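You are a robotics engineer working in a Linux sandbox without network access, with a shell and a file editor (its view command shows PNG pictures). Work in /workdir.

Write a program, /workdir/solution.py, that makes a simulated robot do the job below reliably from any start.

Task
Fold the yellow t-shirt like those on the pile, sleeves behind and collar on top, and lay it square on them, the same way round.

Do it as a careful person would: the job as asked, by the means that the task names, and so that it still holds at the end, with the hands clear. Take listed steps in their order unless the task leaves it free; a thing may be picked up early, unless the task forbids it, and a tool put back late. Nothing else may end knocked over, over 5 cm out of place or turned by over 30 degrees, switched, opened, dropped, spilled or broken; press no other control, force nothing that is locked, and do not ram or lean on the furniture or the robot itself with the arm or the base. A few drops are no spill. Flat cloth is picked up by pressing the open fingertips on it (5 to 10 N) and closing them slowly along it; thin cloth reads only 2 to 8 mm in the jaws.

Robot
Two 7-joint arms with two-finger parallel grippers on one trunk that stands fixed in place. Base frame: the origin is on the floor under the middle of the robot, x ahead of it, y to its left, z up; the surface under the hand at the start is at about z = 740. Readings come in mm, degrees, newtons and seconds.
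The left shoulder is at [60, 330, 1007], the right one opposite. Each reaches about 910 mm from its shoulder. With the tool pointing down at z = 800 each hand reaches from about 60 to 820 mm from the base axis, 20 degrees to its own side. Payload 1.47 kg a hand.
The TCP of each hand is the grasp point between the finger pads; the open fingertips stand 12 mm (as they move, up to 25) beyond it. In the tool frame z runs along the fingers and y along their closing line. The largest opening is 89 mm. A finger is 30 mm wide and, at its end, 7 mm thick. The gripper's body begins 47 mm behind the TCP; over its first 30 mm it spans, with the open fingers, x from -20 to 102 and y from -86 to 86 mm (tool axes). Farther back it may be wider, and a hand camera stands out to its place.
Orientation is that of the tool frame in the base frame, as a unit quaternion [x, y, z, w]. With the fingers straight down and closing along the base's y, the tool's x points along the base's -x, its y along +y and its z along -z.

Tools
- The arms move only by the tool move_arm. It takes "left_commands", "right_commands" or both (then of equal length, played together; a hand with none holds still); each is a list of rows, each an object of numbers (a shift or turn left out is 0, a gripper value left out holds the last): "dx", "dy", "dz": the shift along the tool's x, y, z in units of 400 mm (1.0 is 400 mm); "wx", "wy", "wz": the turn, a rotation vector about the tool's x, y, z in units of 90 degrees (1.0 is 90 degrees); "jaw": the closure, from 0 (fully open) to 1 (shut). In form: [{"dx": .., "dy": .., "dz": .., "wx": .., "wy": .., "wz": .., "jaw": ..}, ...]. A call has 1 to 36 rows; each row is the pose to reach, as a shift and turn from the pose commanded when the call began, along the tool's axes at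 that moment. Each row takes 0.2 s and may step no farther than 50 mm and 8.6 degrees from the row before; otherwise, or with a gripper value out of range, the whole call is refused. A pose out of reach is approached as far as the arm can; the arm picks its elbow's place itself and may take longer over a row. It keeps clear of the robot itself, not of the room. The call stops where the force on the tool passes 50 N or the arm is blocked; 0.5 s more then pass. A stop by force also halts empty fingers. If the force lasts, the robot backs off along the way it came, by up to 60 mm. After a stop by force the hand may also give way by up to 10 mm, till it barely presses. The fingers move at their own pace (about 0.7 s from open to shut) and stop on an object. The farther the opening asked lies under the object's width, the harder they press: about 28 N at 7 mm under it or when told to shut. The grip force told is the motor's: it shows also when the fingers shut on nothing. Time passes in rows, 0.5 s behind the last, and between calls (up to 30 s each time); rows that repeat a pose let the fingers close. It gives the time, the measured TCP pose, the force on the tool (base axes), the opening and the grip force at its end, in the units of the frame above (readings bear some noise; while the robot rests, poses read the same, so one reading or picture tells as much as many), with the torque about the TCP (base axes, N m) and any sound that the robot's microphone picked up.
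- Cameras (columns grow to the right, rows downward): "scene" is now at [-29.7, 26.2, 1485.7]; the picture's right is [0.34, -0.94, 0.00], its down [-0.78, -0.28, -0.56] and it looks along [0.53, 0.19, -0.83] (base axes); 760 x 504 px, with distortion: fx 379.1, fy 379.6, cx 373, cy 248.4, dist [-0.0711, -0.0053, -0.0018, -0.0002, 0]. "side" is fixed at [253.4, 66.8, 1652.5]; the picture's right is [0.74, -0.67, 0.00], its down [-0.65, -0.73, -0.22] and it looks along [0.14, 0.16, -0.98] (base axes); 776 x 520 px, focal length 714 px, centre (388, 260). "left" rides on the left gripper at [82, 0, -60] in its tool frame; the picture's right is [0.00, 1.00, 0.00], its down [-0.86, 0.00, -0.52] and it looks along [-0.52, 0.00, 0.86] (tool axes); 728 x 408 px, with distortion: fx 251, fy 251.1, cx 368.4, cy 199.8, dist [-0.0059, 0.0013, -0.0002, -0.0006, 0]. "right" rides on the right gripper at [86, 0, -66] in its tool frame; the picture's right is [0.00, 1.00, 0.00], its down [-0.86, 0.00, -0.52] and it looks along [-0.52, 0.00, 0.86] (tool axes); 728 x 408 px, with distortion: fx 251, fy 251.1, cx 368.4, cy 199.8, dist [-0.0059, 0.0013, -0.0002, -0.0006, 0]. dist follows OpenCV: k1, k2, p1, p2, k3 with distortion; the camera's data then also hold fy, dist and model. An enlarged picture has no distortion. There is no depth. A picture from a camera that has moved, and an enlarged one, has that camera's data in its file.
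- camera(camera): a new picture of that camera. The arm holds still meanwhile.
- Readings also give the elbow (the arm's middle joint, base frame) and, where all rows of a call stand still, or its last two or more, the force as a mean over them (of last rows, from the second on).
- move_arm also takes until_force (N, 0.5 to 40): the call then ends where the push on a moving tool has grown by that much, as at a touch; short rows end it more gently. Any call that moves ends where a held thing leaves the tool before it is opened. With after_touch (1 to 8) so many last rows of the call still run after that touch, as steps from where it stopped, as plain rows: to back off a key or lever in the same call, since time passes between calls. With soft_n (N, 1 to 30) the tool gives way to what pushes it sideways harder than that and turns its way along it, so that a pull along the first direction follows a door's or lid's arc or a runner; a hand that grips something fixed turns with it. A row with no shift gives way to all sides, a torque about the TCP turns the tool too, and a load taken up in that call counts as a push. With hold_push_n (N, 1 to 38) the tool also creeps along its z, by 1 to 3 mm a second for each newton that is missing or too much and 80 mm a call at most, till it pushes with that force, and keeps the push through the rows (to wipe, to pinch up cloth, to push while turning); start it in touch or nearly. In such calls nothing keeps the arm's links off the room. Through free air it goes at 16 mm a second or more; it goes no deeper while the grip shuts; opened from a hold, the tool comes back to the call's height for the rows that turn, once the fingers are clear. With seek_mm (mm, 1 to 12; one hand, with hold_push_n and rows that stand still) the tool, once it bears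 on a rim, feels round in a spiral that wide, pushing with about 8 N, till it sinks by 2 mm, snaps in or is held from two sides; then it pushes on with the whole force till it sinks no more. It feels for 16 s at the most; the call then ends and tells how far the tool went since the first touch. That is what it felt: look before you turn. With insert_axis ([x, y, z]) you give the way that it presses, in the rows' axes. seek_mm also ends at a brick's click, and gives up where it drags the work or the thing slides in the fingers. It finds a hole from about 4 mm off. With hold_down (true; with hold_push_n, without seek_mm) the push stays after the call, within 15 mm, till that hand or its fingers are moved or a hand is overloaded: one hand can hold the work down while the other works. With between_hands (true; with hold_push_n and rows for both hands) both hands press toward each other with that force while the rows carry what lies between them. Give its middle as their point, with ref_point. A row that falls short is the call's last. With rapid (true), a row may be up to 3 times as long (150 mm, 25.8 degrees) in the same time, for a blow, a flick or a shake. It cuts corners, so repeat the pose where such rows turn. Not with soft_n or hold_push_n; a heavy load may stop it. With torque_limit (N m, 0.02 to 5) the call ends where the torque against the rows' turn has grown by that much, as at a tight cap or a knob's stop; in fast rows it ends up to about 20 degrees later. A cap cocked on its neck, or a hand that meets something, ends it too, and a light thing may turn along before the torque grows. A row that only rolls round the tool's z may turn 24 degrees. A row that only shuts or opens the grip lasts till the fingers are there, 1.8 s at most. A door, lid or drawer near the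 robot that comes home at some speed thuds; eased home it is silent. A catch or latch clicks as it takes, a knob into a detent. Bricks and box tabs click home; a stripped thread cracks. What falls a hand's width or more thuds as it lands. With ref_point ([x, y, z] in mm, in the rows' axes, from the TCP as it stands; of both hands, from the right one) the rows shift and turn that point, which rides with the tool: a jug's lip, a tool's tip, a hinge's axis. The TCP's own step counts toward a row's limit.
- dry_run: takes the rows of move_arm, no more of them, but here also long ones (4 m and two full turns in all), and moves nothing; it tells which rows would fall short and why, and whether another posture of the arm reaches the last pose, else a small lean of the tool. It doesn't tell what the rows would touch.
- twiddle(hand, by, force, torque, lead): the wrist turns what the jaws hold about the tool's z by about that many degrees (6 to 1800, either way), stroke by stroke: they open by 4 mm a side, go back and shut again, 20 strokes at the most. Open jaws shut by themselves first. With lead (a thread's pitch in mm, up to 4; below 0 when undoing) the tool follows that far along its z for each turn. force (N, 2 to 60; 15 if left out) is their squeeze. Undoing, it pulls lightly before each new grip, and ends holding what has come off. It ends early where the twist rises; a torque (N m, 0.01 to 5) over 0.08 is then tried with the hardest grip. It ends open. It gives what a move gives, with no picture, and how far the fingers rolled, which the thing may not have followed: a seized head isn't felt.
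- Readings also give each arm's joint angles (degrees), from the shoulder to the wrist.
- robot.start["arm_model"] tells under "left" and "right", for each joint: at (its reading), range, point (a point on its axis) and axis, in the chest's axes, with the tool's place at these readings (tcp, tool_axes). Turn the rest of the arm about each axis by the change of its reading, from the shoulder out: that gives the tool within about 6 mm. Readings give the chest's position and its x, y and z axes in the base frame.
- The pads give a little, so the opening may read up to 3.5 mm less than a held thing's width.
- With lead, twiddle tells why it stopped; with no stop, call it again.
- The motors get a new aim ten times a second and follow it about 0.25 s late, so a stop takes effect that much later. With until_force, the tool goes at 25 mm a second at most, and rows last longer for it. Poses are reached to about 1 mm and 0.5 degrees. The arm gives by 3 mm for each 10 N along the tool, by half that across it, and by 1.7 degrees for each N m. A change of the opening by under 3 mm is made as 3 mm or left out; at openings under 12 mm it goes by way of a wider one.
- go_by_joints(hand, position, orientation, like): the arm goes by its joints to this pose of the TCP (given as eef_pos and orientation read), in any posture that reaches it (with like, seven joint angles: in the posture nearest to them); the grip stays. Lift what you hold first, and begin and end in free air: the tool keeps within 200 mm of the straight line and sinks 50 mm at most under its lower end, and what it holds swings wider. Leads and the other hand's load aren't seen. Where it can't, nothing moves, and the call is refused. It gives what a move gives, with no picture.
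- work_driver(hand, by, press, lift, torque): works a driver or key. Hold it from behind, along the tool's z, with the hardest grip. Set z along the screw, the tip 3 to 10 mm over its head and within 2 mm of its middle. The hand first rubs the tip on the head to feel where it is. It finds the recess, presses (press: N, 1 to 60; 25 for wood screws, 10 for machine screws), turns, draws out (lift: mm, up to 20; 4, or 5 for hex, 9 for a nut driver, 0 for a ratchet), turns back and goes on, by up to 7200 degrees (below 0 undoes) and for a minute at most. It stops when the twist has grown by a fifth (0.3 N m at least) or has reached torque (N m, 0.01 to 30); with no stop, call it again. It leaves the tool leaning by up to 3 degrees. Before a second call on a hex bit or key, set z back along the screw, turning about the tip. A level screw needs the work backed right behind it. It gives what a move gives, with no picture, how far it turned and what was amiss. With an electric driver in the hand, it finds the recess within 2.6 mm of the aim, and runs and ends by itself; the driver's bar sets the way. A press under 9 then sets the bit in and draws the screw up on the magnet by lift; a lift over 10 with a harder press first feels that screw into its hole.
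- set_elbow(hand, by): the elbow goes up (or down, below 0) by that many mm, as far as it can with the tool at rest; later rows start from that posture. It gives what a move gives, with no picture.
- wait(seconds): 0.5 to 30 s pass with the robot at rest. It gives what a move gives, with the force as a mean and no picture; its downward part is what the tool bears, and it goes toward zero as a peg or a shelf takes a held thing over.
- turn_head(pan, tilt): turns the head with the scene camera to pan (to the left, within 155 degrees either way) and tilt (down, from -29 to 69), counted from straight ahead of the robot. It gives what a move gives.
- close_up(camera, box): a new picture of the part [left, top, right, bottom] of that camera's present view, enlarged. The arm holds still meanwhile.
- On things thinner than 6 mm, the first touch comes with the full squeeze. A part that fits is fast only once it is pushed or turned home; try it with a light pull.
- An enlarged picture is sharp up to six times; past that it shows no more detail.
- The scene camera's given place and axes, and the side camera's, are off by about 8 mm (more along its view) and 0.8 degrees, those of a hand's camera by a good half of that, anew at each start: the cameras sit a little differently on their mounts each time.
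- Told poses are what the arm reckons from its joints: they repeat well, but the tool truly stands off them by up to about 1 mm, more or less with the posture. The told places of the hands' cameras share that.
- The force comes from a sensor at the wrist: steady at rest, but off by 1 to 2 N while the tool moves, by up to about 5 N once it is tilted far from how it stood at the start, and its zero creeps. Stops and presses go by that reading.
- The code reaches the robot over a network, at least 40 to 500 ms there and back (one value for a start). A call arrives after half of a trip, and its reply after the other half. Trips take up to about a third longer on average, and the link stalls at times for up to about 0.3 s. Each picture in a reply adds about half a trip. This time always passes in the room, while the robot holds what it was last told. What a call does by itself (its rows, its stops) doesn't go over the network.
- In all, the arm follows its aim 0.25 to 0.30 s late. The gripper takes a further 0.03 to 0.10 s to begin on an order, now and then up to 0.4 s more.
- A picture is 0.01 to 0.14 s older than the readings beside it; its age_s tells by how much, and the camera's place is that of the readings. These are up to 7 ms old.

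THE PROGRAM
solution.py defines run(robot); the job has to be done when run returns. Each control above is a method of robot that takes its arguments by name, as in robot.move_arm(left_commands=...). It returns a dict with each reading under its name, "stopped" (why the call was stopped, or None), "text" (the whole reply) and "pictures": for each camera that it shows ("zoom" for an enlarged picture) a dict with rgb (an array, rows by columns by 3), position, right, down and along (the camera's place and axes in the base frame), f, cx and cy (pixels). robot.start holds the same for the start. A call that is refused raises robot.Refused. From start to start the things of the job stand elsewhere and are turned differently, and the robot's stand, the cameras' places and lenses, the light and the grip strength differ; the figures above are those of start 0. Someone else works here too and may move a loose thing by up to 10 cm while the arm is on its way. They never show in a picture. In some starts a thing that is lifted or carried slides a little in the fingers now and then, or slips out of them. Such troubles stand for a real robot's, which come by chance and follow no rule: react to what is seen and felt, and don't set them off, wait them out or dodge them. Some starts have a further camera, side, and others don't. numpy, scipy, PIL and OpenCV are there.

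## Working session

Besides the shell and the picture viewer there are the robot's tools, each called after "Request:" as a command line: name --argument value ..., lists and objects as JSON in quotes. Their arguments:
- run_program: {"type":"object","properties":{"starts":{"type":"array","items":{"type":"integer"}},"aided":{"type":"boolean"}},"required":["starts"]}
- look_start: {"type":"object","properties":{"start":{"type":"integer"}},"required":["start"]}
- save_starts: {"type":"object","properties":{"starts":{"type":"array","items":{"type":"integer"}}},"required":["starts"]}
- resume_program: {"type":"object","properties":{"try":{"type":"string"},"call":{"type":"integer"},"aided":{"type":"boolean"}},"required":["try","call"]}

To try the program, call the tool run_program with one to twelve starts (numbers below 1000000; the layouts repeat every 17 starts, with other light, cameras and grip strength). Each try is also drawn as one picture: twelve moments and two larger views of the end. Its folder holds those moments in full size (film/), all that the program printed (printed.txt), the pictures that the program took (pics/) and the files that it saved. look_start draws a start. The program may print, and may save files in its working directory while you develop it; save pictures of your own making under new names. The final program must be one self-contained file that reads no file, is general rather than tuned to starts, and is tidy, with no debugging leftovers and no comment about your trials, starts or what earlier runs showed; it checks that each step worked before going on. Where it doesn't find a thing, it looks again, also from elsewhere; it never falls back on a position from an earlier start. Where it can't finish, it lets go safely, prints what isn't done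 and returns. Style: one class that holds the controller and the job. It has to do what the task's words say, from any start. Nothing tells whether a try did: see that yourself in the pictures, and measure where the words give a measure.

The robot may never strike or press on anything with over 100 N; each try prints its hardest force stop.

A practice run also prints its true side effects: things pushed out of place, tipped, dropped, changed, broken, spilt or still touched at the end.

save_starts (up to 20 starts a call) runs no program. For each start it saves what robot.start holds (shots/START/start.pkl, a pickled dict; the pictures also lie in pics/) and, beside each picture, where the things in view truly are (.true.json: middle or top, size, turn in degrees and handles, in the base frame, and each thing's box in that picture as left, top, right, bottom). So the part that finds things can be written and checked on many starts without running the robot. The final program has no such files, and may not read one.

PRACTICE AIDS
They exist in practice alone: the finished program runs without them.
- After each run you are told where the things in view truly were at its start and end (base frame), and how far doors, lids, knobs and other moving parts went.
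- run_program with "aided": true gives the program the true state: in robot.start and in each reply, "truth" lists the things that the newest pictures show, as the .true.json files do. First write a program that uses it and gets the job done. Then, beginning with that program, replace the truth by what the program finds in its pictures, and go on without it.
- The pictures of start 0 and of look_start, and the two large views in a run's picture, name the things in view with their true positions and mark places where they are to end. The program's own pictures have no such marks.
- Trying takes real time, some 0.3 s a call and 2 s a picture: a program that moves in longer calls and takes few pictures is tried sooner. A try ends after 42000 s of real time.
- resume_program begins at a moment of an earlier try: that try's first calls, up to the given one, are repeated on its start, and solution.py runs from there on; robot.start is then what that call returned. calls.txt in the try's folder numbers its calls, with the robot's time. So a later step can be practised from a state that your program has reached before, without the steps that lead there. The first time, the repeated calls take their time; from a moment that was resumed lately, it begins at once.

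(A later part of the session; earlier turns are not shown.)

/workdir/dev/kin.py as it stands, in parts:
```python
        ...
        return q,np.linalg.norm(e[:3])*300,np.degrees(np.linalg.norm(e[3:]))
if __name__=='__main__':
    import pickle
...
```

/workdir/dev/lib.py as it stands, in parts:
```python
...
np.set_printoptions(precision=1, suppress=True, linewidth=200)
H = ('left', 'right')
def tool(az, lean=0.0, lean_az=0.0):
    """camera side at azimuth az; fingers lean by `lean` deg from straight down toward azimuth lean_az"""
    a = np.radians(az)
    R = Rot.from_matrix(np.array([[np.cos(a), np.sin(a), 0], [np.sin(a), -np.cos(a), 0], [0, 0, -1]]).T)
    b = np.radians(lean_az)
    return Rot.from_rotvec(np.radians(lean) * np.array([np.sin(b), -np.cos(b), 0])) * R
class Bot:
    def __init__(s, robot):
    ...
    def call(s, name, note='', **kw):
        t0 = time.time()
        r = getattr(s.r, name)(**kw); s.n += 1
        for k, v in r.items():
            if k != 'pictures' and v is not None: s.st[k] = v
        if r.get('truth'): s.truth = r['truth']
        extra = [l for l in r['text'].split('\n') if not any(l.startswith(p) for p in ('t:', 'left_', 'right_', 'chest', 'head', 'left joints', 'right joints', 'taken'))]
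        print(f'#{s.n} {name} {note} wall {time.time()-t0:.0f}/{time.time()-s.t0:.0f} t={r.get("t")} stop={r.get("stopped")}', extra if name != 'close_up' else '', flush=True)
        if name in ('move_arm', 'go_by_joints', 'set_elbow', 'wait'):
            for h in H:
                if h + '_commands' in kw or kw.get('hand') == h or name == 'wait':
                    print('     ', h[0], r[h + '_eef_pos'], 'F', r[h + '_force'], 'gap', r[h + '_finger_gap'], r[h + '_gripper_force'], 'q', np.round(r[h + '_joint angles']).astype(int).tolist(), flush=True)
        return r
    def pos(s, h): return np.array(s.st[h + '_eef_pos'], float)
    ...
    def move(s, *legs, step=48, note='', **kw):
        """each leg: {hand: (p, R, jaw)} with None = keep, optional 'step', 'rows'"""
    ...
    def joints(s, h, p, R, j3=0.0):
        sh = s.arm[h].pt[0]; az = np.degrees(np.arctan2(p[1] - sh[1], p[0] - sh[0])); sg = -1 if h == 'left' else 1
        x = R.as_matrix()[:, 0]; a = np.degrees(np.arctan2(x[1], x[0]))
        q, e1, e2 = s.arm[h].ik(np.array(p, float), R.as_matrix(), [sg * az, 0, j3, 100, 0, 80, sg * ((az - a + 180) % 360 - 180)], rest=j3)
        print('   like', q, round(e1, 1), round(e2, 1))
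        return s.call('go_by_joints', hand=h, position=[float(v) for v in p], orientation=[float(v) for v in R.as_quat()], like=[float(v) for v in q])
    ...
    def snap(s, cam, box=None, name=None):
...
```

```bash
cd /workdir; for d in runs/00[4-7]*; do echo == $d; cut -c1-260 $d/printed.txt; done
```

```text
== runs/004_start2
clock 1798420741.3131716
<class 'list'> [{'name': 'yellow t-shirt', 'centre': [517.0, -100.0, 770.0], 'corners': [[449.0, -160.0, 748.0], [574.0, -213.0, 742.0], [616.0, -63.0, 741.0], [432.0, -11.0, 746.0]], 'top_z': 844.0, 'own_corners': [[485.0, -109.0, 751.0], [509.0, -117.0, 741.
   like [  4.4 -16.2  -0.  128.2  -0.   68.  -85.6] 0.0 0.0
#1 go_by_joints  wall 6/6 t=2.6 stop=None []
      r [449.9, -300.5, 1000.6] F [0.1, 0.0, 0.0] gap 88.9 0.0 q [4, -16, 1, 128, 0, 68, -86]
   like [ 26.6 -14.9  -0.  118.8   0.   76.1 -63.4] 0.0 0.0
#2 go_by_joints  wall 5/10 t=5.2 stop=None []
      l [419.9, 150.3, 1050.0] F [-0.1, -0.1, -0.1] gap 88.9 0.0 q [26, -15, 0, 119, 0, 76, -64]
#3 move_arm  wall 3/13 t=6.5 stop=None []
      r [451.4, -399.1, 774.8] F [0.4, 0.4, 0.0] gap 60.1 0.0 q [-2, 8, -8, 144, 3, 28, -102]
#4 move_arm touch open 60 wall 3/16 t=8.0 stop=stopped in row 5 (right hand): the force on the tool changed by as much as was asked; the commanded pose now lies on the row's line, as far along as the tool got ["stopped in row 5 (right hand): the force on the t
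      r [450.9, -399.5, 760.7] F [0.1, -0.2, 0.9] gap 60.3 0.1 q [-2, 11, -7, 144, 3, 25, -103]
#5 wait  wall 2/18 t=9.1 stop=None []
      l [420.1, 150.1, 1050.1] F [-0.1, 0.1, 0.1] gap 88.9 0.1 q [26, -15, 0, 119, 0, 76, -64]
      r [450.8, -399.5, 760.8] F [0.2, 0.1, 0.5] gap 60.1 0.7 q [-2, 11, -7, 144, 3, 25, -103]
#6 move_arm  wall 3/21 t=10.5 stop=None []
      r [449.7, -400.5, 774.2] F [0.1, 0.0, -0.2] gap 0.0 20.7 q [-2, 8, -8, 145, 2, 27, -102]
#7 move_arm touch open 0 wall 4/24 t=11.9 stop=stopped in row 4 (right hand): the force on the tool changed by as much as was asked; the commanded pose now lies on the row's line, as far along as the tool got ["stopped in row 4 (right hand): the force on the t
      r [450.1, -400.6, 764.1] F [-0.8, -0.2, 2.7] gap 0.0 20.2 q [-3, 10, -7, 145, 3, 25, -102]
#8 wait  wall 2/26 t=13.0 stop=None []
      l [420.1, 150.1, 1050.1] F [0.0, 0.3, 0.1] gap 88.9 0.1 q [26, -15, 0, 119, 0, 76, -64]
      r [450.0, -400.6, 764.1] F [0.0, 0.0, 0.5] gap 0.0 20.5 q [-3, 10, -7, 145, 3, 25, -102]
#9 move_arm  wall 3/29 t=14.4 stop=None []
      r [450.6, -399.9, 1000.4] F [-0.3, -0.3, 0.0] gap 88.9 0.1 q [-2, -16, -8, 128, -2, 68, -98]
#10 move_arm  wall 11/40 t=16.1 stop=None []
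      l [507.2, -12.2, 779.5] F [0.1, 0.1, 0.1] gap 60.1 0.1 q [32, 32, 6, 106, -5, 42, -19]
#11 move_arm touch wall 34/74 t=17.7 stop=stopped in row 5 (left hand): the force on the tool changed by as much as was asked; the commanded pose now lies on the row's line, as far along as the tool got ["stopped in row 5 (left hand): the force on the tool cha
      l [508.6, -13.0, 768.4] F [0.1, 0.6, 2.1] gap 60.3 0.4 q [32, 34, 6, 106, -5, 41, -19]
#12 move_arm pinch wall 235/309 t=25.7 stop=None []
      l [508.7, -13.9, 770.4] F [-1.5, 0.5, 7.0] gap 2.9 12.0 q [32, 33, 6, 106, -5, 41, -19]
#13 camera  wall 5/314 t=None stop=None []
      truth [[485, -108, 749], [509, -117, 741], [564, -193, 741], [514, -6, 744]] [566.0, -87.0, 742.0] 0.21 top 818.0
#14 move_arm  wall 58/372 t=28.6 stop=None ['left hand out of reach, approached as far as the arm can: row 7 (row 7: the arm is stretched; short by 59.0 mm and 0.0 degrees)']
      l [466.0, -40.3, 1204.4] F [-0.1, -0.1, -0.7] gap 2.3 12.2 q [40, 36, 9, 23, -6, 120, -16]
#15 camera  wall 3/375 t=None stop=None []
      truth [[438, -32, 883], [430, -69, 786], [494, -23, 848], [470, -32, 1175]] [517.0, -4.0, 1027.0] 0.13 top 1192.0
clock 1798421116.101208
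== runs/004_start3
clock 1798420741.0861058
<class 'list'> [{'name': 'yellow t-shirt', 'centre': [523.0, -96.0, 770.0], 'corners': [[439.0, -125.0, 781.0], [601.0, -195.0, 742.0], [613.0, -40.0, 741.0], [436.0, -17.0, 745.0]], 'top_z': 844.0, 'own_corners': [[493.0, -111.0, 751.0], [519.0, -114.0, 741.0
   like [  4.4 -16.2  -0.  128.2  -0.   68.  -85.6] 0.0 0.0
#1 go_by_joints  wall 6/6 t=2.5 stop=None []
      r [450.2, -300.0, 999.6] F [-0.3, 0.1, -0.3] gap 88.7 0.1 q [5, -16, 0, 128, 0, 68, -86]
   like [ 26.6 -14.9   0.  118.8  -0.   76.1 -63.4] 0.0 0.0
#2 go_by_joints  wall 4/10 t=5.0 stop=None []
      l [420.1, 150.2, 1049.7] F [0.3, 0.0, 0.0] gap 88.7 0.1 q [26, -15, 0, 119, 0, 76, -63]
#3 move_arm  wall 3/13 t=6.2 stop=None []
      r [450.3, -400.0, 776.6] F [0.0, 0.3, 0.0] gap 88.7 0.1 q [-1, 8, -8, 144, 3, 28, -102]
#4 move_arm touch open 89 wall 3/16 t=8.2 stop=stopped in row 7 (right hand): the force on the tool changed by as much as was asked; the commanded pose now lies on the row's line, as far along as the tool got ["stopped in row 7 (right hand): the force on the t
      r [449.9, -399.8, 752.9] F [-0.7, -0.1, 1.3] gap 88.7 0.1 q [-2, 12, -8, 144, 4, 24, -103]
#5 wait  wall 2/18 t=9.3 stop=None []
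      l [419.9, 150.1, 1049.8] F [0.2, -0.3, 0.2] gap 88.7 0.1 q [27, -15, 0, 119, 0, 76, -64]
      r [450.0, -399.8, 752.9] F [-0.6, 0.0, 0.3] gap 88.7 0.0 q [-2, 12, -8, 144, 4, 24, -103]
#6 move_arm  wall 2/21 t=10.6 stop=None []
      r [449.1, -400.5, 774.7] F [-0.2, 0.2, -0.4] gap 0.0 16.9 q [-2, 8, -8, 145, 2, 27, -102]
#7 move_arm touch open 0 wall 3/24 t=12.0 stop=stopped in row 4 (right hand): the force on the tool changed by as much as was asked; the commanded pose now lies on the row's line, as far along as the tool got ["stopped in row 4 (right hand): the force on the t
      r [449.8, -400.3, 765.1] F [0.0, 0.0, -0.2] gap 0.0 16.8 q [-2, 10, -8, 144, 3, 26, -102]
#8 wait  wall 2/26 t=13.0 stop=None []
      l [420.0, 150.1, 1049.8] F [0.2, 0.0, 0.1] gap 88.7 0.0 q [27, -15, 0, 119, 0, 76, -64]
      r [449.7, -400.3, 765.1] F [-0.2, 0.1, 0.0] gap 0.0 16.9 q [-2, 10, -8, 145, 3, 26, -102]
#9 move_arm  wall 3/29 t=14.4 stop=None []
      r [449.9, -400.0, 999.8] F [-0.1, -0.1, -0.4] gap 88.7 0.1 q [-1, -16, -8, 128, -2, 67, -98]
#10 move_arm  wall 13/41 t=16.8 stop=None []
      l [498.3, -11.4, 781.1] F [0.3, 0.0, 0.0] gap 88.7 0.0 q [32, 31, 6, 108, -4, 41, -19]
#11 move_arm touch wall 34/76 t=18.9 stop=stopped in row 8 (left hand): the force on the tool changed by as much as was asked; the commanded pose now lies on the row's line, as far along as the tool got ["stopped in row 8 (left hand): the force on the tool cha
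      l [498.6, -12.4, 756.6] F [0.7, 0.4, 1.8] gap 89.1 0.2 q [32, 34, 6, 108, -5, 38, -19]
#12 move_arm pinch wall 236/312 t=27.9 stop=None []
      l [500.5, -13.8, 769.0] F [1.7, 0.0, 7.0] gap 7.1 13.1 q [32, 32, 6, 108, -5, 39, -19]
#13 camera  wall 5/317 t=None stop=None []
      truth [[493, -110, 750], [519, -114, 741], [587, -178, 741], [500, -8, 764]] [567.0, -72.0, 742.0] 0.19 top 841.0
#14 move_arm  wall 70/387 t=30.6 stop=None ['left hand out of reach, approached as far as the arm can: row 7 (row 7: the arm is stretched; short by 56.0 mm and 0.0 degrees)']
      l [462.0, -43.1, 1205.6] F [0.3, 0.1, -0.6] gap 6.8 11.6 q [41, 36, 8, 23, -5, 120, -16]
#15 camera  wall 3/390 t=None stop=None []
      truth [[471, -63, 933], [469, -109, 875], [550, -79, 945], [462, -37, 1201]] [509.0, -16.0, 1115.0] 0.14 top 1226.0
clock 1798421131.18619
== runs/004_start5
clock 1798420741.284649
<class 'list'> [{'name': 'yellow t-shirt', 'centre': [469.0, -100.0, 770.0], 'corners': [[388.0, -141.0, 748.0], [495.0, -224.0, 742.0], [575.0, -90.0, 741.0], [411.0, 7.0, 746.0]], 'top_z': 844.0, 'own_corners': [[436.0, -100.0, 751.0], [457.0, -114.0, 741.0]
   like [  4.4 -16.2   0.  128.2  -0.   68.  -85.6] 0.0 0.0
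#1 go_by_joints  wall 5/5 t=2.3 stop=None []
      r [450.4, -300.1, 999.3] F [0.1, 0.1, -0.1] gap 88.8 0.1 q [4, -16, 0, 128, 0, 68, -86]
   like [ 26.6 -14.9  -0.  118.8   0.   76.1 -63.4] 0.0 0.0
#2 go_by_joints  wall 4/9 t=4.6 stop=None []
      l [420.0, 150.1, 1049.9] F [0.0, 0.0, 0.0] gap 88.8 0.0 q [27, -15, 0, 119, 0, 76, -63]
#3 move_arm  wall 2/11 t=5.9 stop=None []
      r [449.6, -400.8, 776.2] F [-0.2, 0.0, 0.1] gap 39.6 0.0 q [-2, 8, -8, 144, 3, 28, -102]
#4 move_arm touch open 40 wall 3/15 t=7.4 stop=stopped in row 5 (right hand): the force on the tool changed by as much as was asked; the commanded pose now lies on the row's line, as far along as the tool got ["stopped in row 5 (right hand): the force on the t
      r [450.2, -400.8, 764.2] F [-0.5, 0.0, 1.5] gap 39.6 0.0 q [-2, 10, -8, 144, 3, 26, -103]
#5 wait  wall 2/17 t=8.5 stop=None []
      l [419.9, 150.2, 1049.9] F [-0.1, -0.1, 0.0] gap 88.8 0.1 q [27, -15, 0, 119, 0, 76, -64]
      r [450.2, -400.8, 764.2] F [-0.2, 0.1, 0.5] gap 39.6 0.1 q [-2, 10, -8, 144, 3, 26, -103]
#6 move_arm  wall 2/19 t=9.8 stop=None []
      r [449.4, -399.3, 774.5] F [0.0, 0.0, 0.0] gap 0.0 21.9 q [-2, 8, -8, 144, 2, 28, -102]
#7 move_arm touch open 0 wall 3/22 t=11.3 stop=stopped in row 4 (right hand): the force on the tool changed by as much as was asked; the commanded pose now lies on the row's line, as far along as the tool got ["stopped in row 4 (right hand): the force on the t
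      r [450.5, -399.5, 764.5] F [0.1, 0.2, 0.0] gap 0.0 21.5 q [-2, 10, -8, 145, 3, 25, -102]
#8 wait  wall 3/25 t=12.3 stop=None []
      l [419.9, 150.2, 1049.9] F [0.3, -0.4, -0.3] gap 88.8 0.0 q [27, -15, 0, 119, 0, 76, -64]
      r [450.4, -399.5, 764.5] F [0.1, 0.1, 0.2] gap 0.0 21.5 q [-2, 10, -8, 145, 3, 25, -102]
#9 move_arm  wall 2/27 t=13.6 stop=None []
      r [449.1, -400.0, 999.5] F [-0.1, 0.0, -0.1] gap 88.8 0.1 q [-1, -16, -8, 128, -2, 68, -98]
#10 move_arm  wall 12/38 t=15.4 stop=None []
      l [483.5, -13.3, 780.2] F [0.2, -0.5, 0.7] gap 40.0 0.1 q [33, 29, 7, 110, -5, 40, -17]
#11 move_arm touch wall 34/72 t=16.9 stop=stopped in row 4 (left hand): the force on the tool changed by as much as was asked; the commanded pose now lies on the row's line, as far along as the tool got ["stopped in row 4 (left hand): the force on the tool cha
      l [484.5, -14.0, 773.3] F [-0.3, -0.5, 2.2] gap 40.0 0.0 q [33, 30, 7, 110, -5, 40, -18]
#12 move_arm pinch wall 229/301 t=25.5 stop=None []
      l [485.3, -14.3, 772.1] F [-0.8, 0.1, 6.9] gap 3.2 7.6 q [33, 30, 7, 110, -5, 39, -18]
#13 camera  wall 6/307 t=None stop=None []
      truth [[436, -100, 750], [458, -114, 741], [491, -202, 741], [485, -5, 744]] [521.0, -101.0, 742.0] 0.21 top 820.0
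#14 move_arm  wall 54/361 t=28.1 stop=None ['left hand out of reach, approached as far as the arm can: row 7 (row 7: the arm is stretched; short by 53.0 mm and 0.0 degrees)']
      l [458.4, -40.3, 1209.4] F [-0.1, -0.2, -0.9] gap 2.9 6.3 q [40, 35, 11, 25, -7, 120, -15]
#15 camera  wall 3/364 t=None stop=None []
      truth [[457, 15, 886], [456, -30, 834], [547, -97, 909], [456, -32, 1181]] [540.0, -38.0, 1066.0] 0.14 top 1193.0
clock 1798421104.8660316
== runs/004_start9
clock 1798420743.4296892
<class 'list'> [{'name': 'yellow t-shirt', 'centre': [515.0, -92.0, 770.0], 'corners': [[465.0, -168.0, 748.0], [600.0, -186.0, 742.0], [601.0, -30.0, 741.0], [410.0, -28.0, 746.0]], 'top_z': 844.0, 'own_corners': [[486.0, -109.0, 751.0], [512.0, -110.0, 741.0
   like [  4.4 -16.2   0.  128.2   0.   68.  -85.6] 0.0 0.0
#1 go_by_joints  wall 5/5 t=2.4 stop=None []
      r [449.5, -300.1, 999.7] F [0.3, 0.4, 0.5] gap 88.8 0.0 q [4, -16, 0, 128, 0, 68, -86]
   like [ 26.6 -14.9   0.  118.8  -0.   76.1 -63.4] 0.0 0.0
#2 go_by_joints  wall 5/10 t=4.9 stop=None []
      l [420.1, 149.5, 1050.1] F [0.3, -0.3, 0.0] gap 88.8 0.1 q [27, -15, 0, 118, 0, 76, -63]
#3 move_arm  wall 2/12 t=6.2 stop=None []
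      r [449.8, -400.5, 774.2] F [0.2, 0.0, -0.1] gap 20.1 0.1 q [-2, 8, -8, 144, 2, 28, -102]
#4 move_arm touch open 20 wall 3/15 t=7.6 stop=stopped in row 4 (right hand): the force on the tool changed by as much as was asked; the commanded pose now lies on the row's line, as far along as the tool got ["stopped in row 4 (right hand): the force on the t
      r [449.9, -399.6, 765.3] F [0.0, 0.3, 0.8] gap 20.1 0.1 q [-2, 10, -8, 144, 3, 26, -102]
#5 wait  wall 2/17 t=8.6 stop=None []
      l [419.8, 149.6, 1049.7] F [0.1, -0.7, 0.1] gap 88.8 0.1 q [27, -15, 0, 119, 0, 76, -64]
      r [449.9, -399.7, 765.3] F [0.1, 0.4, 0.4] gap 20.1 0.0 q [-2, 10, -8, 144, 3, 26, -102]
#6 move_arm  wall 3/20 t=10.0 stop=None []
      r [450.1, -400.0, 774.8] F [-0.1, 0.2, 0.2] gap 0.0 18.0 q [-2, 8, -8, 144, 2, 28, -102]
#7 move_arm touch open 0 wall 3/23 t=11.4 stop=stopped in row 4 (right hand): the force on the tool changed by as much as was asked; the commanded pose now lies on the row's line, as far along as the tool got ["stopped in row 4 (right hand): the force on the t
      r [450.7, -400.1, 764.4] F [0.0, 0.0, 0.3] gap 0.0 17.8 q [-2, 10, -8, 144, 3, 26, -102]
#8 wait  wall 3/25 t=12.5 stop=None []
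      l [419.8, 149.6, 1049.7] F [-0.2, -0.4, 0.3] gap 88.8 0.1 q [27, -15, 0, 119, 0, 76, -64]
      r [450.6, -400.1, 764.4] F [0.1, 0.1, 0.4] gap 0.0 18.0 q [-2, 10, -8, 144, 3, 26, -102]
#9 move_arm  wall 3/28 t=13.8 stop=None []
      r [449.2, -401.6, 999.9] F [0.2, 0.1, 0.1] gap 88.4 0.0 q [-2, -16, -8, 128, -2, 68, -99]
#10 move_arm  wall 8/36 t=15.4 stop=None []
      l [483.5, -9.2, 780.0] F [0.1, -0.7, 0.3] gap 20.1 0.1 q [32, 29, 7, 111, -5, 41, -18]
#11 move_arm touch wall 29/65 t=16.9 stop=stopped in row 5 (left hand): the force on the tool changed by as much as was asked; the commanded pose now lies on the row's line, as far along as the tool got ["stopped in row 5 (left hand): the force on the tool cha
      l [484.3, -10.2, 771.7] F [0.2, -0.2, 2.4] gap 20.1 0.1 q [32, 30, 7, 111, -5, 39, -18]
#12 move_arm pinch wall 183/248 t=25.1 stop=None []
      l [484.9, -9.3, 769.7] F [1.0, 0.1, 6.6] gap 1.7 8.9 q [32, 30, 6, 111, -5, 38, -18]
#13 camera  wall 4/252 t=None stop=None []
      truth [[486, -109, 750], [512, -110, 741], [584, -169, 741], [479, 3, 740]] [558.0, -69.0, 742.0] 0.21 top 835.0
#14 move_arm  wall 51/303 t=27.6 stop=None ['left hand out of reach, approached as far as the arm can: row 7 (row 7: the arm is stretched; short by 53.0 mm and 0.0 degrees)']
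      l [458.5, -40.4, 1210.0] F [0.0, -0.5, 0.0] gap 1.7 9.3 q [40, 35, 11, 25, -7, 120, -15]
#15 camera  wall 3/306 t=None stop=None []
      truth [[445, -13, 818], [426, -40, 741], [535, -74, 741], [452, -28, 1181]] [446.0, 33.0, 926.0] 0.14 top 1190.0
clock 1798421049.2630816
```

```bash
cd /workdir; cat > dev/mont.py <<'EOF'
import sys, cv2, numpy as np, os
def mont(files, out, cols=3, w=600, labels=None):
    ims=[]
    for i,f in enumerate(files):
        im=cv2.imread(f) if isinstance(f,str) else f
        ims.append(cv2.resize(im,(w,int(im.shape[0]*w/im.shape[1])),interpolation=cv2.INTER_AREA))
    h=max(i.shape[0] for i in ims)
    ims=[np.pad(i,((0,h-i.shape[0]),(0,0),(0,0))) for i in ims]
    for i,(im,f) in enumerate(zip(ims,files)):
        lab=labels[i] if labels else (f.split('/')[1][4:]+' '+os.path.basename(f)[:-4] if isinstance(f,str) and '/' in f else str(i))
        cv2.putText(im,lab,(4,16),0,0.5,(0,0,0),3); cv2.putText(im,lab,(4,16),0,0.5,(255,255,255),1)
    while len(ims)%cols: ims.append(ims[0]*0)
    cv2.imwrite(out,np.vstack([np.hstack(ims[k:k+cols]) for k in range(0,len(ims),cols)]))
if __name__=='__main__':
    mont(sys.argv[3:],'/workdir/dev/view/m.png',int(sys.argv[1]),int(sys.argv[2]))
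EOF
python3 dev/mont.py 4 480 $(ls runs/004_start{3,2,5,9}/pics/0[1-9]*_left.png) $(ls runs/004_start{3,2,5,9}/pics/0[1-9]*_scene.png)
```

```text
(no output)
```

View /workdir/dev/view/m.png

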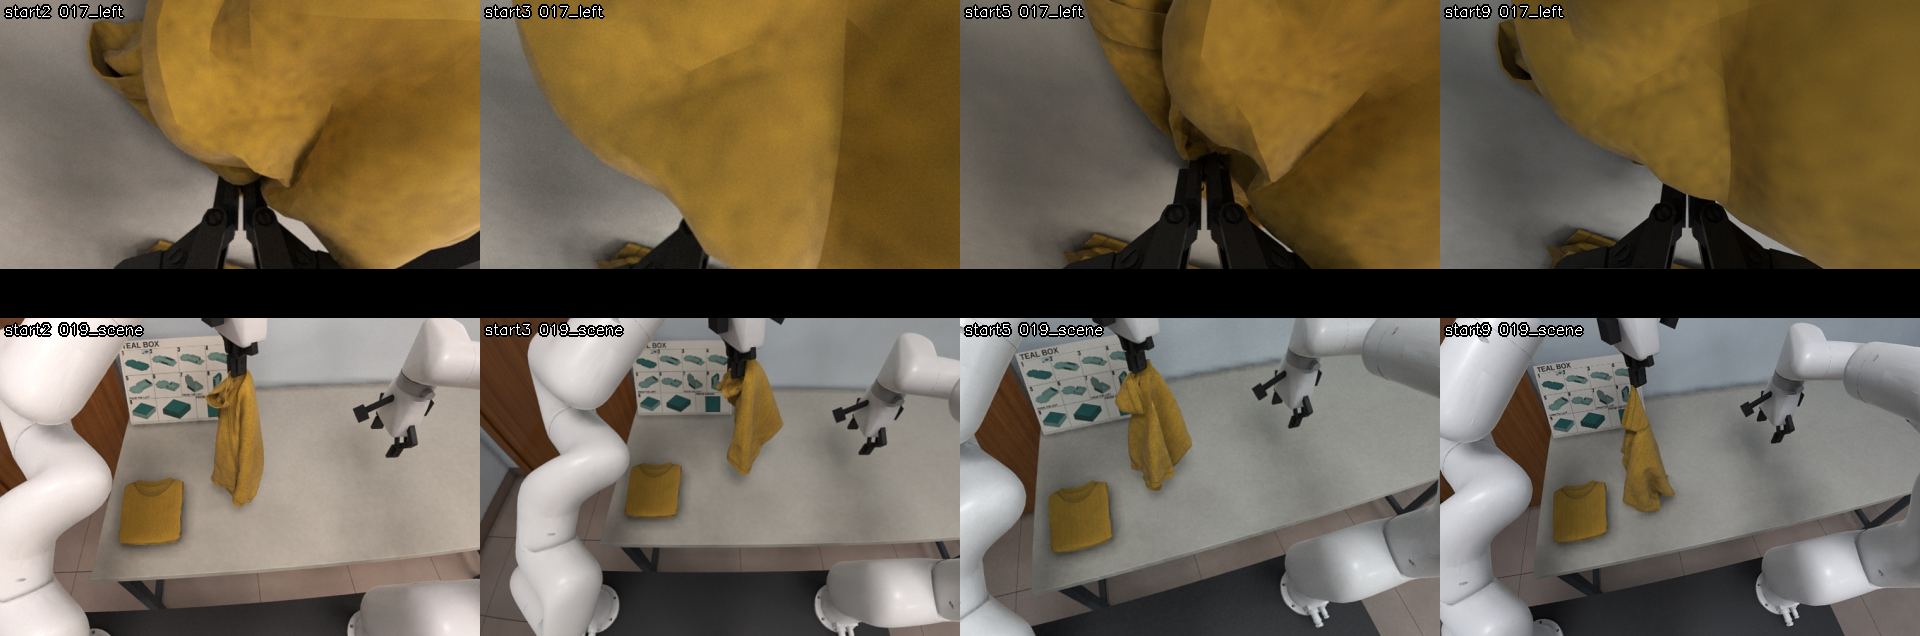

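```bash
cd /workdir; cat > dev/vis.py <<'EOF'
import numpy as np, cv2, json
def load(path):
    p=json.load(open(path[:-4]+'.json')); p={k:(np.array(v) if isinstance(v,list) else v) for k,v in p.items()}
    p['rgb']=cv2.imread(path)[:,:,::-1].copy(); return p
def project(p,P):
    d=np.asarray(P,float)-p['position']; z=d@p['along']; z=np.where(z>1,z,np.nan); x=d@p['right']/z; y=d@p['down']/z
    if p.get('dist') is not None:
        k1,k2,p1,p2,k3=p['dist']; r2=x*x+y*y; g=1+k1*r2+k2*r2*r2+k3*r2**3; g=np.where(r2<3.2,g,np.nan)
        x,y=x*g+2*p1*x*y+p2*(r2+2*x*x), y*g+p1*(r2+2*y*y)+2*p2*x*y
    return np.stack([p['cx']+p['f']*x,p['cy']+p.get('fy',p['f'])*y],-1)
def rays(p,uv):
    uv=np.asarray(uv,float).reshape(-1,2)
    K=np.array([[p['f'],0,p['cx']],[0,p.get('fy',p['f']),p['cy']],[0,0,1]])
    n=cv2.undistortPoints(uv[:,None],K,np.array(p['dist'],float) if p.get('dist') is not None else None)[:,0]
    return n[:,:1]*p['right']+n[:,1:]*p['down']+p['along']
def onz(p,uv,z):
    d=rays(p,uv); return p['position']+d*((z-p['position'][2])/d[:,2:])
def top(p,x0,x1,y0,y1,z=742,s=1.0):
    """view from above: up = +x, left = +y"""
    X,Y=np.meshgrid(np.arange(x1,x0,-s),np.arange(y1,y0,-s),indexing='ij')
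    uv=np.nan_to_num(project(p,np.stack([X,Y,np.full_like(X,z,dtype=float)],-1)),nan=-9).astype(np.float32)
    return cv2.remap(p['rgb'],uv[...,0],uv[...,1],cv2.INTER_LINEAR)
def yellow(rgb):
    h=cv2.cvtColor(cv2.GaussianBlur(rgb,(0,0),0.8),cv2.COLOR_RGB2HSV)
    return (h[...,0]>=16)&(h[...,0]<=32)&(h[...,1]>120)&(h[...,2]>25)
EOF
python3 -c "
import sys; sys.path.insert(0,'dev')
from vis import *; from mont import mont
ims=[]
for i in (0,3,7,10,13,1):
    p=load(f'shots/{i}/pics/000_scene.png'); im=top(p,0,1250,-900,700,740,2.5)[:,:,::-1].copy()
    for x in range(0,1250,100): cv2.line(im,(0,int((1250-x)/2.5)),(12,int((1250-x)/2.5)),(0,0,255),1); cv2.putText(im,str(x),(14,int((1250-x)/2.5)+4),0,0.35,(0,0,255))
    for y in range(-900,700,100): cv2.line(im,(int((700-y)/2.5),488),(int((700-y)/2.5),500),(0,0,255),1);cv2.putText(im,str(y),(int((700-y)/2.5)-12,484),0,0.33,(0,0,255))
    for y in (330,-330): cv2.circle(im,(int((700-y)/2.5),int(1190/2.5)),int(720/2.5),(0,255,0),1)
    ims.append(im)
mont(ims,'dev/view/m.png',3,640,[str(i) for i in (0,3,7,10,13,1)])
"
```

```text
(no output)
```

View /workdir/dev/view/m.png

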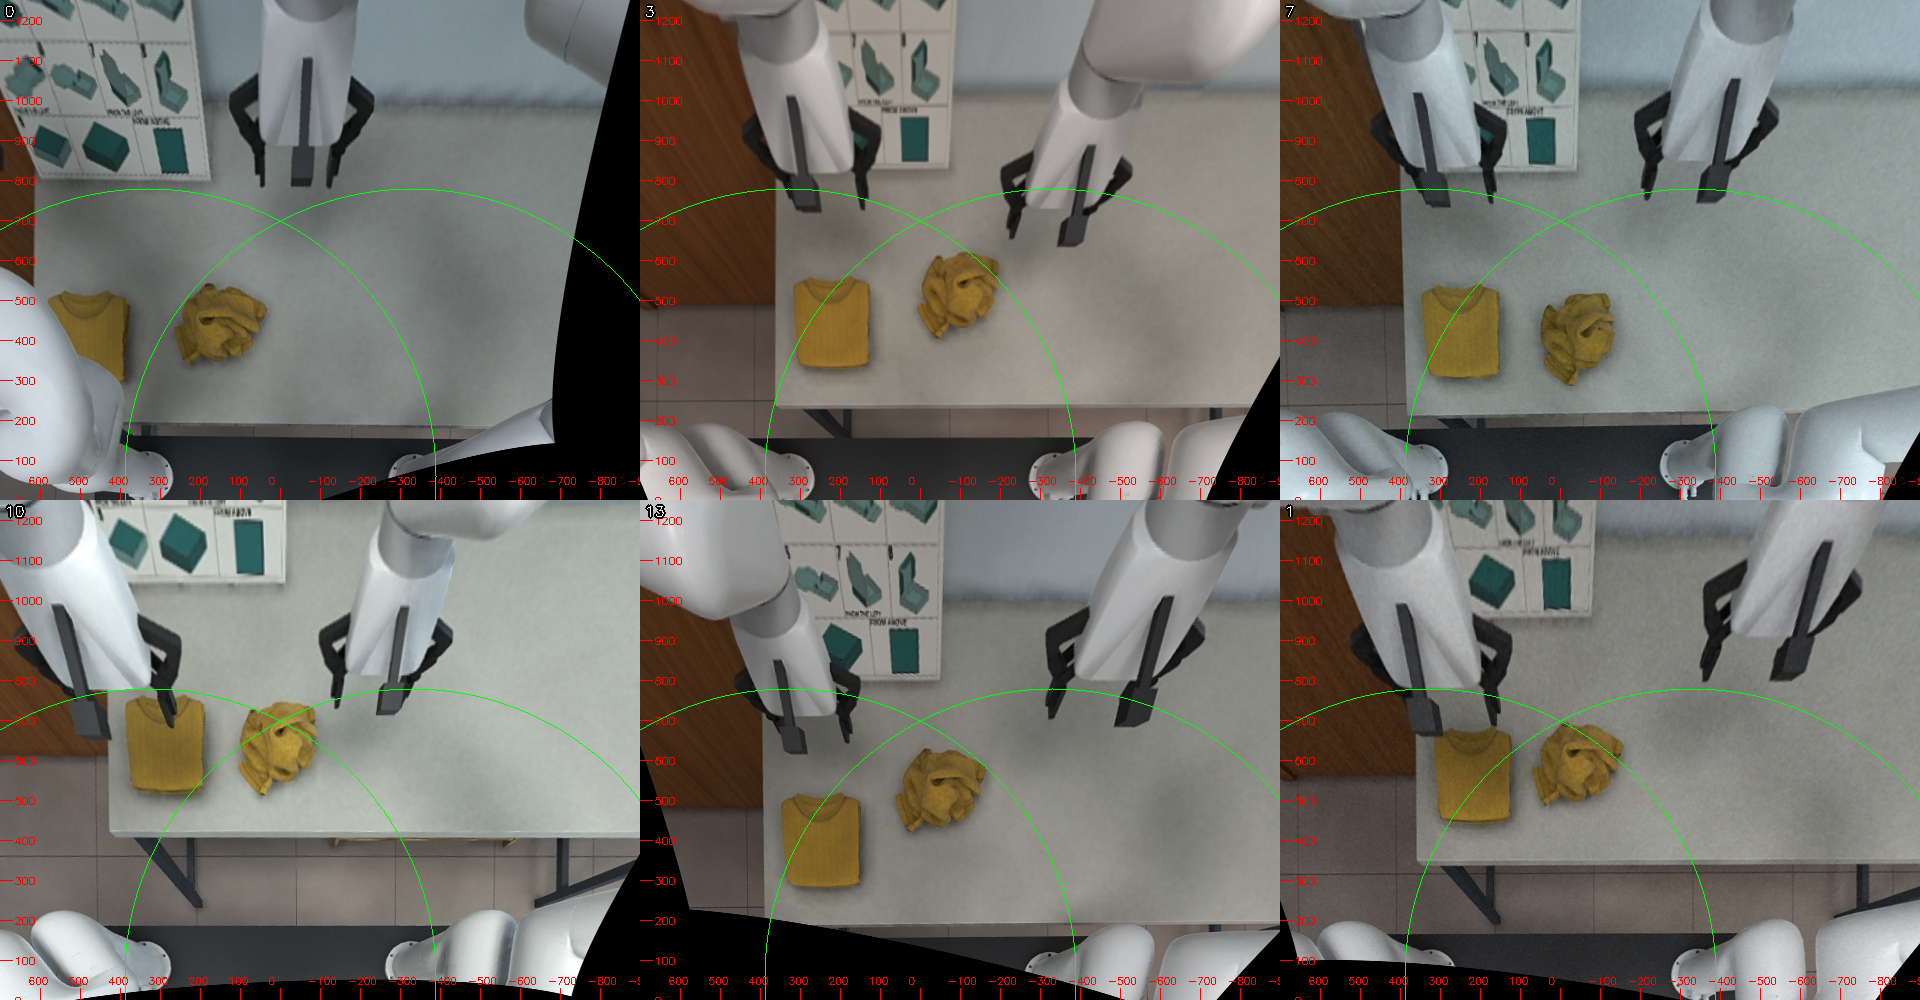

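```bash
cd /workdir; python3 - <<'EOF'
s=open('dev/lib.py').read()
s=s.replace("H = ('left', 'right')","""H = ('left', 'right')
from vis import *
_log = None
def print(*a, **k):
    global _log
    if _log is None: _log = open('log.txt', 'a')
    _log.write(' '.join(str(x) for x in a) + '\\n'); _log.flush()""")
s=s.replace("""stop={r.get("stopped")}', extra if name != 'close_up' else '', flush=True)""","""stop={str(r.get("stopped"))[:70]}', [e for e in extra if e != r.get('stopped')] if name != 'close_up' else '', flush=True)""")
open('dev/lib.py','w').write(s)
EOF
cat > solution.py <<'EOF'
import sys; sys.path.insert(0, '/workdir/dev')
from lib import *
def run(robot):
    b = Bot(robot)
    b.joints('right', [500, -400, 1000], tool(0))
    b.joints('left', [450, 300, 1000], tool(0))
    b.call('turn_head', pan=-8, tilt=52)
    sc = b.snap('scene', name='over')
    k = 0
    for l, r in (([420, 300, 950], [450, -500, 790]), ([620, 250, 880], [700, -400, 790]), ([450, 0, 1000], [450, -350, 1050])):
        b.move({'left': (l, None, 1), 'right': (r, None, 1)}, {'rows': 1}, step=120)
        for h in H:
            u = project(sc, b.pos(h) + [0, 0, -10])
            b.snap('scene', box=[u[0] - 63, u[1] - 42, u[0] + 63, u[1] + 42], name=f'cal{k}{h}')
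        k += 1
    b.move({'left': ([300, 550, 1050], None, 0), 'right': ([300, -600, 1050], None, 0)}, step=120)
    b.snap('scene', name='clear')
    print('clock', time.time())
EOF
```

```text
(no output)
```

Request:
run_program --starts '[0,1,3,4,5,7,8,10,12,13,14,16]' --aided true

```text
start 0: the program ran to its end; ended at 18 s after 15 calls; force stops 0; side effects: none; picture: runs/005_start0/film.png
truly, at the start (base frame, mm): yellow t-shirt middle [432.0, 152.0, 770.0], its own corners (two of the hem, then the upper outer ends) [[400.0, 146.0, 751.0], [424.0, 136.0, 741.0], [473.0, 57.0, 741.0], [430.0, 255.0, 742.0]], the middle of its top edge [481.0, 160.0, 742.0], 22% lying open; folded yellow t-shirt middle [392.0, 465.0, 771.0], turned -89.0 degrees; folded yellow t-shirt middle [402.0, 469.0, 750.0], turned -91.0 degrees
truly, at the end (base frame, mm): yellow t-shirt middle [432.0, 152.0, 770.0], its own corners (two of the hem, then the upper outer ends) [[400.0, 146.0, 751.0], [424.0, 136.0, 741.0], [473.0, 57.0, 741.0], [430.0, 255.0, 742.0]], the middle of its top edge [481.0, 160.0, 742.0], 22% lying open; folded yellow t-shirt middle [392.0, 465.0, 771.0], turned -89.0 degrees; folded yellow t-shirt middle [402.0, 469.0, 750.0], turned -91.0 degrees

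start 1: the program ran to its end; ended at 16 s after 15 calls; force stops 0; side effects: none; picture: runs/005_start1/film.png
truly, at the start (base frame, mm): yellow t-shirt middle [574.0, -35.0, 770.0], its own corners (two of the hem, then the upper outer ends) [[542.0, -43.0, 751.0], [566.0, -52.0, 741.0], [617.0, -130.0, 741.0], [569.0, 67.0, 742.0]], the middle of its top edge [623.0, -26.0, 742.0], 22% lying open; folded yellow t-shirt middle [542.0, 216.0, 771.0], turned -89.0 degrees; folded yellow t-shirt middle [552.0, 220.0, 750.0], turned -91.0 degrees
truly, at the end (base frame, mm): yellow t-shirt middle [574.0, -35.0, 770.0], its own corners (two of the hem, then the upper outer ends) [[542.0, -43.0, 751.0], [566.0, -52.0, 741.0], [617.0, -130.0, 741.0], [569.0, 67.0, 742.0]], the middle of its top edge [623.0, -26.0, 742.0], 22% lying open

start 3: the program ran to its end; ended at 17 s after 15 calls; force stops 0; side effects: none; picture: runs/005_start3/film.png
truly, at the start (base frame, mm): yellow t-shirt middle [523.0, -96.0, 770.0], its own corners (two of the hem, then the upper outer ends) [[493.0, -111.0, 751.0], [519.0, -114.0, 741.0], [587.0, -178.0, 741.0], [493.0, 2.0, 742.0]], the middle of its top edge [567.0, -76.0, 742.0], 22% lying open; folded yellow t-shirt middle [442.0, 215.0, 771.0], turned -89.0 degrees; folded yellow t-shirt middle [452.0, 220.0, 750.0], turned -91.0 degrees
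truly, at the end (base frame, mm): yellow t-shirt middle [523.0, -96.0, 770.0], its own corners (two of the hem, then the upper outer ends) [[493.0, -111.0, 751.0], [519.0, -114.0, 741.0], [587.0, -178.0, 741.0], [493.0, 2.0, 742.0]], the middle of its top edge [567.0, -76.0, 742.0], 22% lying open

start 4: the program ran to its end; ended at 17 s after 15 calls; force stops 0; side effects: none; picture: runs/005_start4/film.png
truly, at the start (base frame, mm): yellow t-shirt middle [602.0, -45.0, 770.0], its own corners (two of the hem, then the upper outer ends) [[569.0, -47.0, 751.0], [591.0, -60.0, 741.0], [628.0, -146.0, 741.0], [615.0, 57.0, 742.0]], the middle of its top edge [651.0, -45.0, 742.0], 22% lying open; folded yellow t-shirt middle [492.0, 266.0, 771.0], turned -89.0 degrees; folded yellow t-shirt middle [502.0, 270.0, 750.0], turned -91.0 degrees
truly, at the end (base frame, mm): yellow t-shirt middle [602.0, -45.0, 770.0], its own corners (two of the hem, then the upper outer ends) [[569.0, -47.0, 751.0], [591.0, -60.0, 741.0], [628.0, -146.0, 741.0], [615.0, 57.0, 742.0]], the middle of its top edge [651.0, -45.0, 742.0], 22% lying open; folded yellow t-shirt middle [492.0, 266.0, 771.0], turned -89.0 degrees

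start 5: the program ran to its end; ended at 17 s after 15 calls; force stops 0; side effects: none; picture: runs/005_start5/film.png
truly, at the start (base frame, mm): yellow t-shirt middle [469.0, -100.0, 770.0], its own corners (two of the hem, then the upper outer ends) [[436.0, -100.0, 751.0], [457.0, -114.0, 741.0], [491.0, -202.0, 741.0], [486.0, 1.0, 742.0]], the middle of its top edge [518.0, -102.0, 742.0], 22% lying open; folded yellow t-shirt middle [442.0, 215.0, 771.0], turned -89.0 degrees; folded yellow t-shirt middle [452.0, 220.0, 750.0], turned -91.0 degrees
truly, at the end (base frame, mm): yellow t-shirt middle [469.0, -100.0, 770.0], its own corners (two of the hem, then the upper outer ends) [[436.0, -100.0, 751.0], [457.0, -114.0, 741.0], [491.0, -202.0, 741.0], [486.0, 1.0, 742.0]], the middle of its top edge [518.0, -102.0, 742.0], 22% lying open

start 7: the program ran to its end; ended at 16 s after 15 calls; force stops 0; side effects: none; picture: runs/005_start7/film.png
truly, at the start (base frame, mm): yellow t-shirt middle [386.0, -69.0, 770.0], its own corners (two of the hem, then the upper outer ends) [[361.0, -91.0, 751.0], [387.0, -87.0, 741.0], [470.0, -129.0, 741.0], [329.0, 17.0, 742.0]], the middle of its top edge [423.0, -37.0, 742.0], 22% lying open; folded yellow t-shirt middle [392.0, 215.0, 771.0], turned -89.0 degrees; folded yellow t-shirt middle [402.0, 220.0, 750.0], turned -91.0 degrees
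truly, at the end (base frame, mm): yellow t-shirt middle [386.0, -69.0, 770.0], its own corners (two of the hem, then the upper outer ends) [[361.0, -91.0, 751.0], [387.0, -87.0, 741.0], [470.0, -129.0, 741.0], [329.0, 17.0, 742.0]], the middle of its top edge [423.0, -37.0, 742.0], 22% lying open; folded yellow t-shirt middle [392.0, 215.0, 771.0], turned -89.0 degrees

start 8: the program ran to its end; ended at 21 s after 15 calls; force stops 0; side effects: none; picture: runs/005_start8/film.png
truly, at the start (base frame, mm): yellow t-shirt middle [533.0, 65.0, 770.0], its own corners (two of the hem, then the upper outer ends) [[502.0, 56.0, 751.0], [526.0, 48.0, 741.0], [582.0, -27.0, 741.0], [522.0, 167.0, 742.0]], the middle of its top edge [581.0, 77.0, 742.0], 22% lying open; folded yellow t-shirt middle [442.0, 365.0, 771.0], turned -89.0 degrees; folded yellow t-shirt middle [452.0, 370.0, 750.0], turned -91.0 degrees
truly, at the end (base frame, mm): yellow t-shirt middle [533.0, 65.0, 770.0], its own corners (two of the hem, then the upper outer ends) [[502.0, 56.0, 751.0], [526.0, 48.0, 741.0], [582.0, -27.0, 741.0], [522.0, 167.0, 742.0]], the middle of its top edge [581.0, 77.0, 742.0], 22% lying open; folded yellow t-shirt middle [442.0, 365.0, 771.0], turned -89.0 degrees; folded yellow t-shirt middle [452.0, 370.0, 750.0], turned -91.0 degrees

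start 10: the program ran to its end; ended at 26 s after 15 calls; force stops 0; side effects: none; picture: runs/005_start10/film.png
truly, at the start (base frame, mm): yellow t-shirt middle [599.0, -4.0, 770.0], its own corners (two of the hem, then the upper outer ends) [[571.0, -22.0, 751.0], [597.0, -22.0, 741.0], [673.0, -76.0, 741.0], [556.0, 90.0, 742.0]], the middle of its top edge [640.0, 22.0, 742.0], 22% lying open; folded yellow t-shirt middle [592.0, 266.0, 771.0], turned -89.0 degrees; folded yellow t-shirt middle [602.0, 270.0, 750.0], turned -91.0 degrees
truly, at the end (base frame, mm): yellow t-shirt middle [599.0, -4.0, 770.0], its own corners (two of the hem, then the upper outer ends) [[571.0, -22.0, 751.0], [597.0, -22.0, 741.0], [673.0, -76.0, 741.0], [556.0, 90.0, 742.0]], the middle of its top edge [640.0, 22.0, 742.0], 22% lying open

start 12: the program ran to its end; ended at 18 s after 15 calls; force stops 0; side effects: none; picture: runs/005_start12/film.png
truly, at the start (base frame, mm): yellow t-shirt middle [477.0, 24.0, 770.0], its own corners (two of the hem, then the upper outer ends) [[448.0, 7.0, 751.0], [474.0, 6.0, 741.0], [548.0, -51.0, 741.0], [438.0, 119.0, 742.0]], the middle of its top edge [519.0, 48.0, 742.0], 22% lying open; folded yellow t-shirt middle [492.0, 266.0, 771.0], turned -89.0 degrees; folded yellow t-shirt middle [502.0, 270.0, 750.0], turned -91.0 degrees
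truly, at the end (base frame, mm): yellow t-shirt middle [477.0, 24.0, 770.0], its own corners (two of the hem, then the upper outer ends) [[448.0, 7.0, 751.0], [474.0, 6.0, 741.0], [548.0, -51.0, 741.0], [438.0, 119.0, 742.0]], the middle of its top edge [519.0, 48.0, 742.0], 22% lying open; folded yellow t-shirt middle [492.0, 266.0, 771.0], turned -89.0 degrees

start 13: the program ran to its end; ended at 16 s after 15 calls; force stops 0; side effects: none; picture: runs/005_start13/film.png
truly, at the start (base frame, mm): yellow t-shirt middle [519.0, -68.0, 770.0], its own corners (two of the hem, then the upper outer ends) [[486.0, -77.0, 751.0], [511.0, -85.0, 741.0], [564.0, -161.0, 741.0], [510.0, 34.0, 742.0]], the middle of its top edge [566.0, -58.0, 742.0], 22% lying open; folded yellow t-shirt middle [392.0, 215.0, 771.0], turned -89.0 degrees; folded yellow t-shirt middle [402.0, 220.0, 750.0], turned -91.0 degrees
truly, at the end (base frame, mm): yellow t-shirt middle [519.0, -68.0, 770.0], its own corners (two of the hem, then the upper outer ends) [[486.0, -77.0, 751.0], [511.0, -85.0, 741.0], [564.0, -161.0, 741.0], [510.0, 34.0, 742.0]], the middle of its top edge [566.0, -58.0, 742.0], 22% lying open; folded yellow t-shirt middle [392.0, 215.0, 771.0], turned -89.0 degrees

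start 14: the program ran to its end; ended at 22 s after 15 calls; force stops 0; side effects: none; picture: runs/005_start14/film.png
truly, at the start (base frame, mm): yellow t-shirt middle [392.0, -28.0, 770.0], its own corners (two of the hem, then the upper outer ends) [[360.0, -38.0, 751.0], [384.0, -45.0, 741.0], [441.0, -119.0, 741.0], [379.0, 74.0, 742.0]], the middle of its top edge [439.0, -16.0, 742.0], 22% lying open; folded yellow t-shirt middle [392.0, 265.0, 771.0], turned -89.0 degrees; folded yellow t-shirt middle [402.0, 270.0, 750.0], turned -91.0 degrees; box leaflet middle [891.0, 190.0, 873.0], turned -90.0 degrees
truly, at the end (base frame, mm): yellow t-shirt middle [392.0, -28.0, 770.0], its own corners (two of the hem, then the upper outer ends) [[360.0, -38.0, 751.0], [384.0, -45.0, 741.0], [441.0, -119.0, 741.0], [379.0, 74.0, 742.0]], the middle of its top edge [439.0, -16.0, 742.0], 22% lying open; folded yellow t-shirt middle [392.0, 265.0, 771.0], turned -89.0 degrees; folded yellow t-shirt middle [402.0, 270.0, 750.0], turned -91.0 degrees

start 16: the program ran to its end; ended at 16 s after 15 calls; force stops 0; side effects: none; picture: runs/005_start16/film.png
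truly, at the start (base frame, mm): yellow t-shirt middle [582.0, -29.0, 770.0], its own corners (two of the hem, then the upper outer ends) [[549.0, -31.0, 751.0], [572.0, -44.0, 741.0], [610.0, -129.0, 741.0], [592.0, 73.0, 742.0]], the middle of its top edge [631.0, -28.0, 742.0], 22% lying open; folded yellow t-shirt middle [592.0, 265.0, 771.0], turned -89.0 degrees; folded yellow t-shirt middle [602.0, 269.0, 750.0], turned -91.0 degrees
truly, at the end (base frame, mm): yellow t-shirt middle [582.0, -29.0, 770.0], its own corners (two of the hem, then the upper outer ends) [[549.0, -31.0, 751.0], [572.0, -44.0, 741.0], [610.0, -129.0, 741.0], [592.0, 73.0, 742.0]], the middle of its top edge [631.0, -28.0, 742.0], 22% lying open
```

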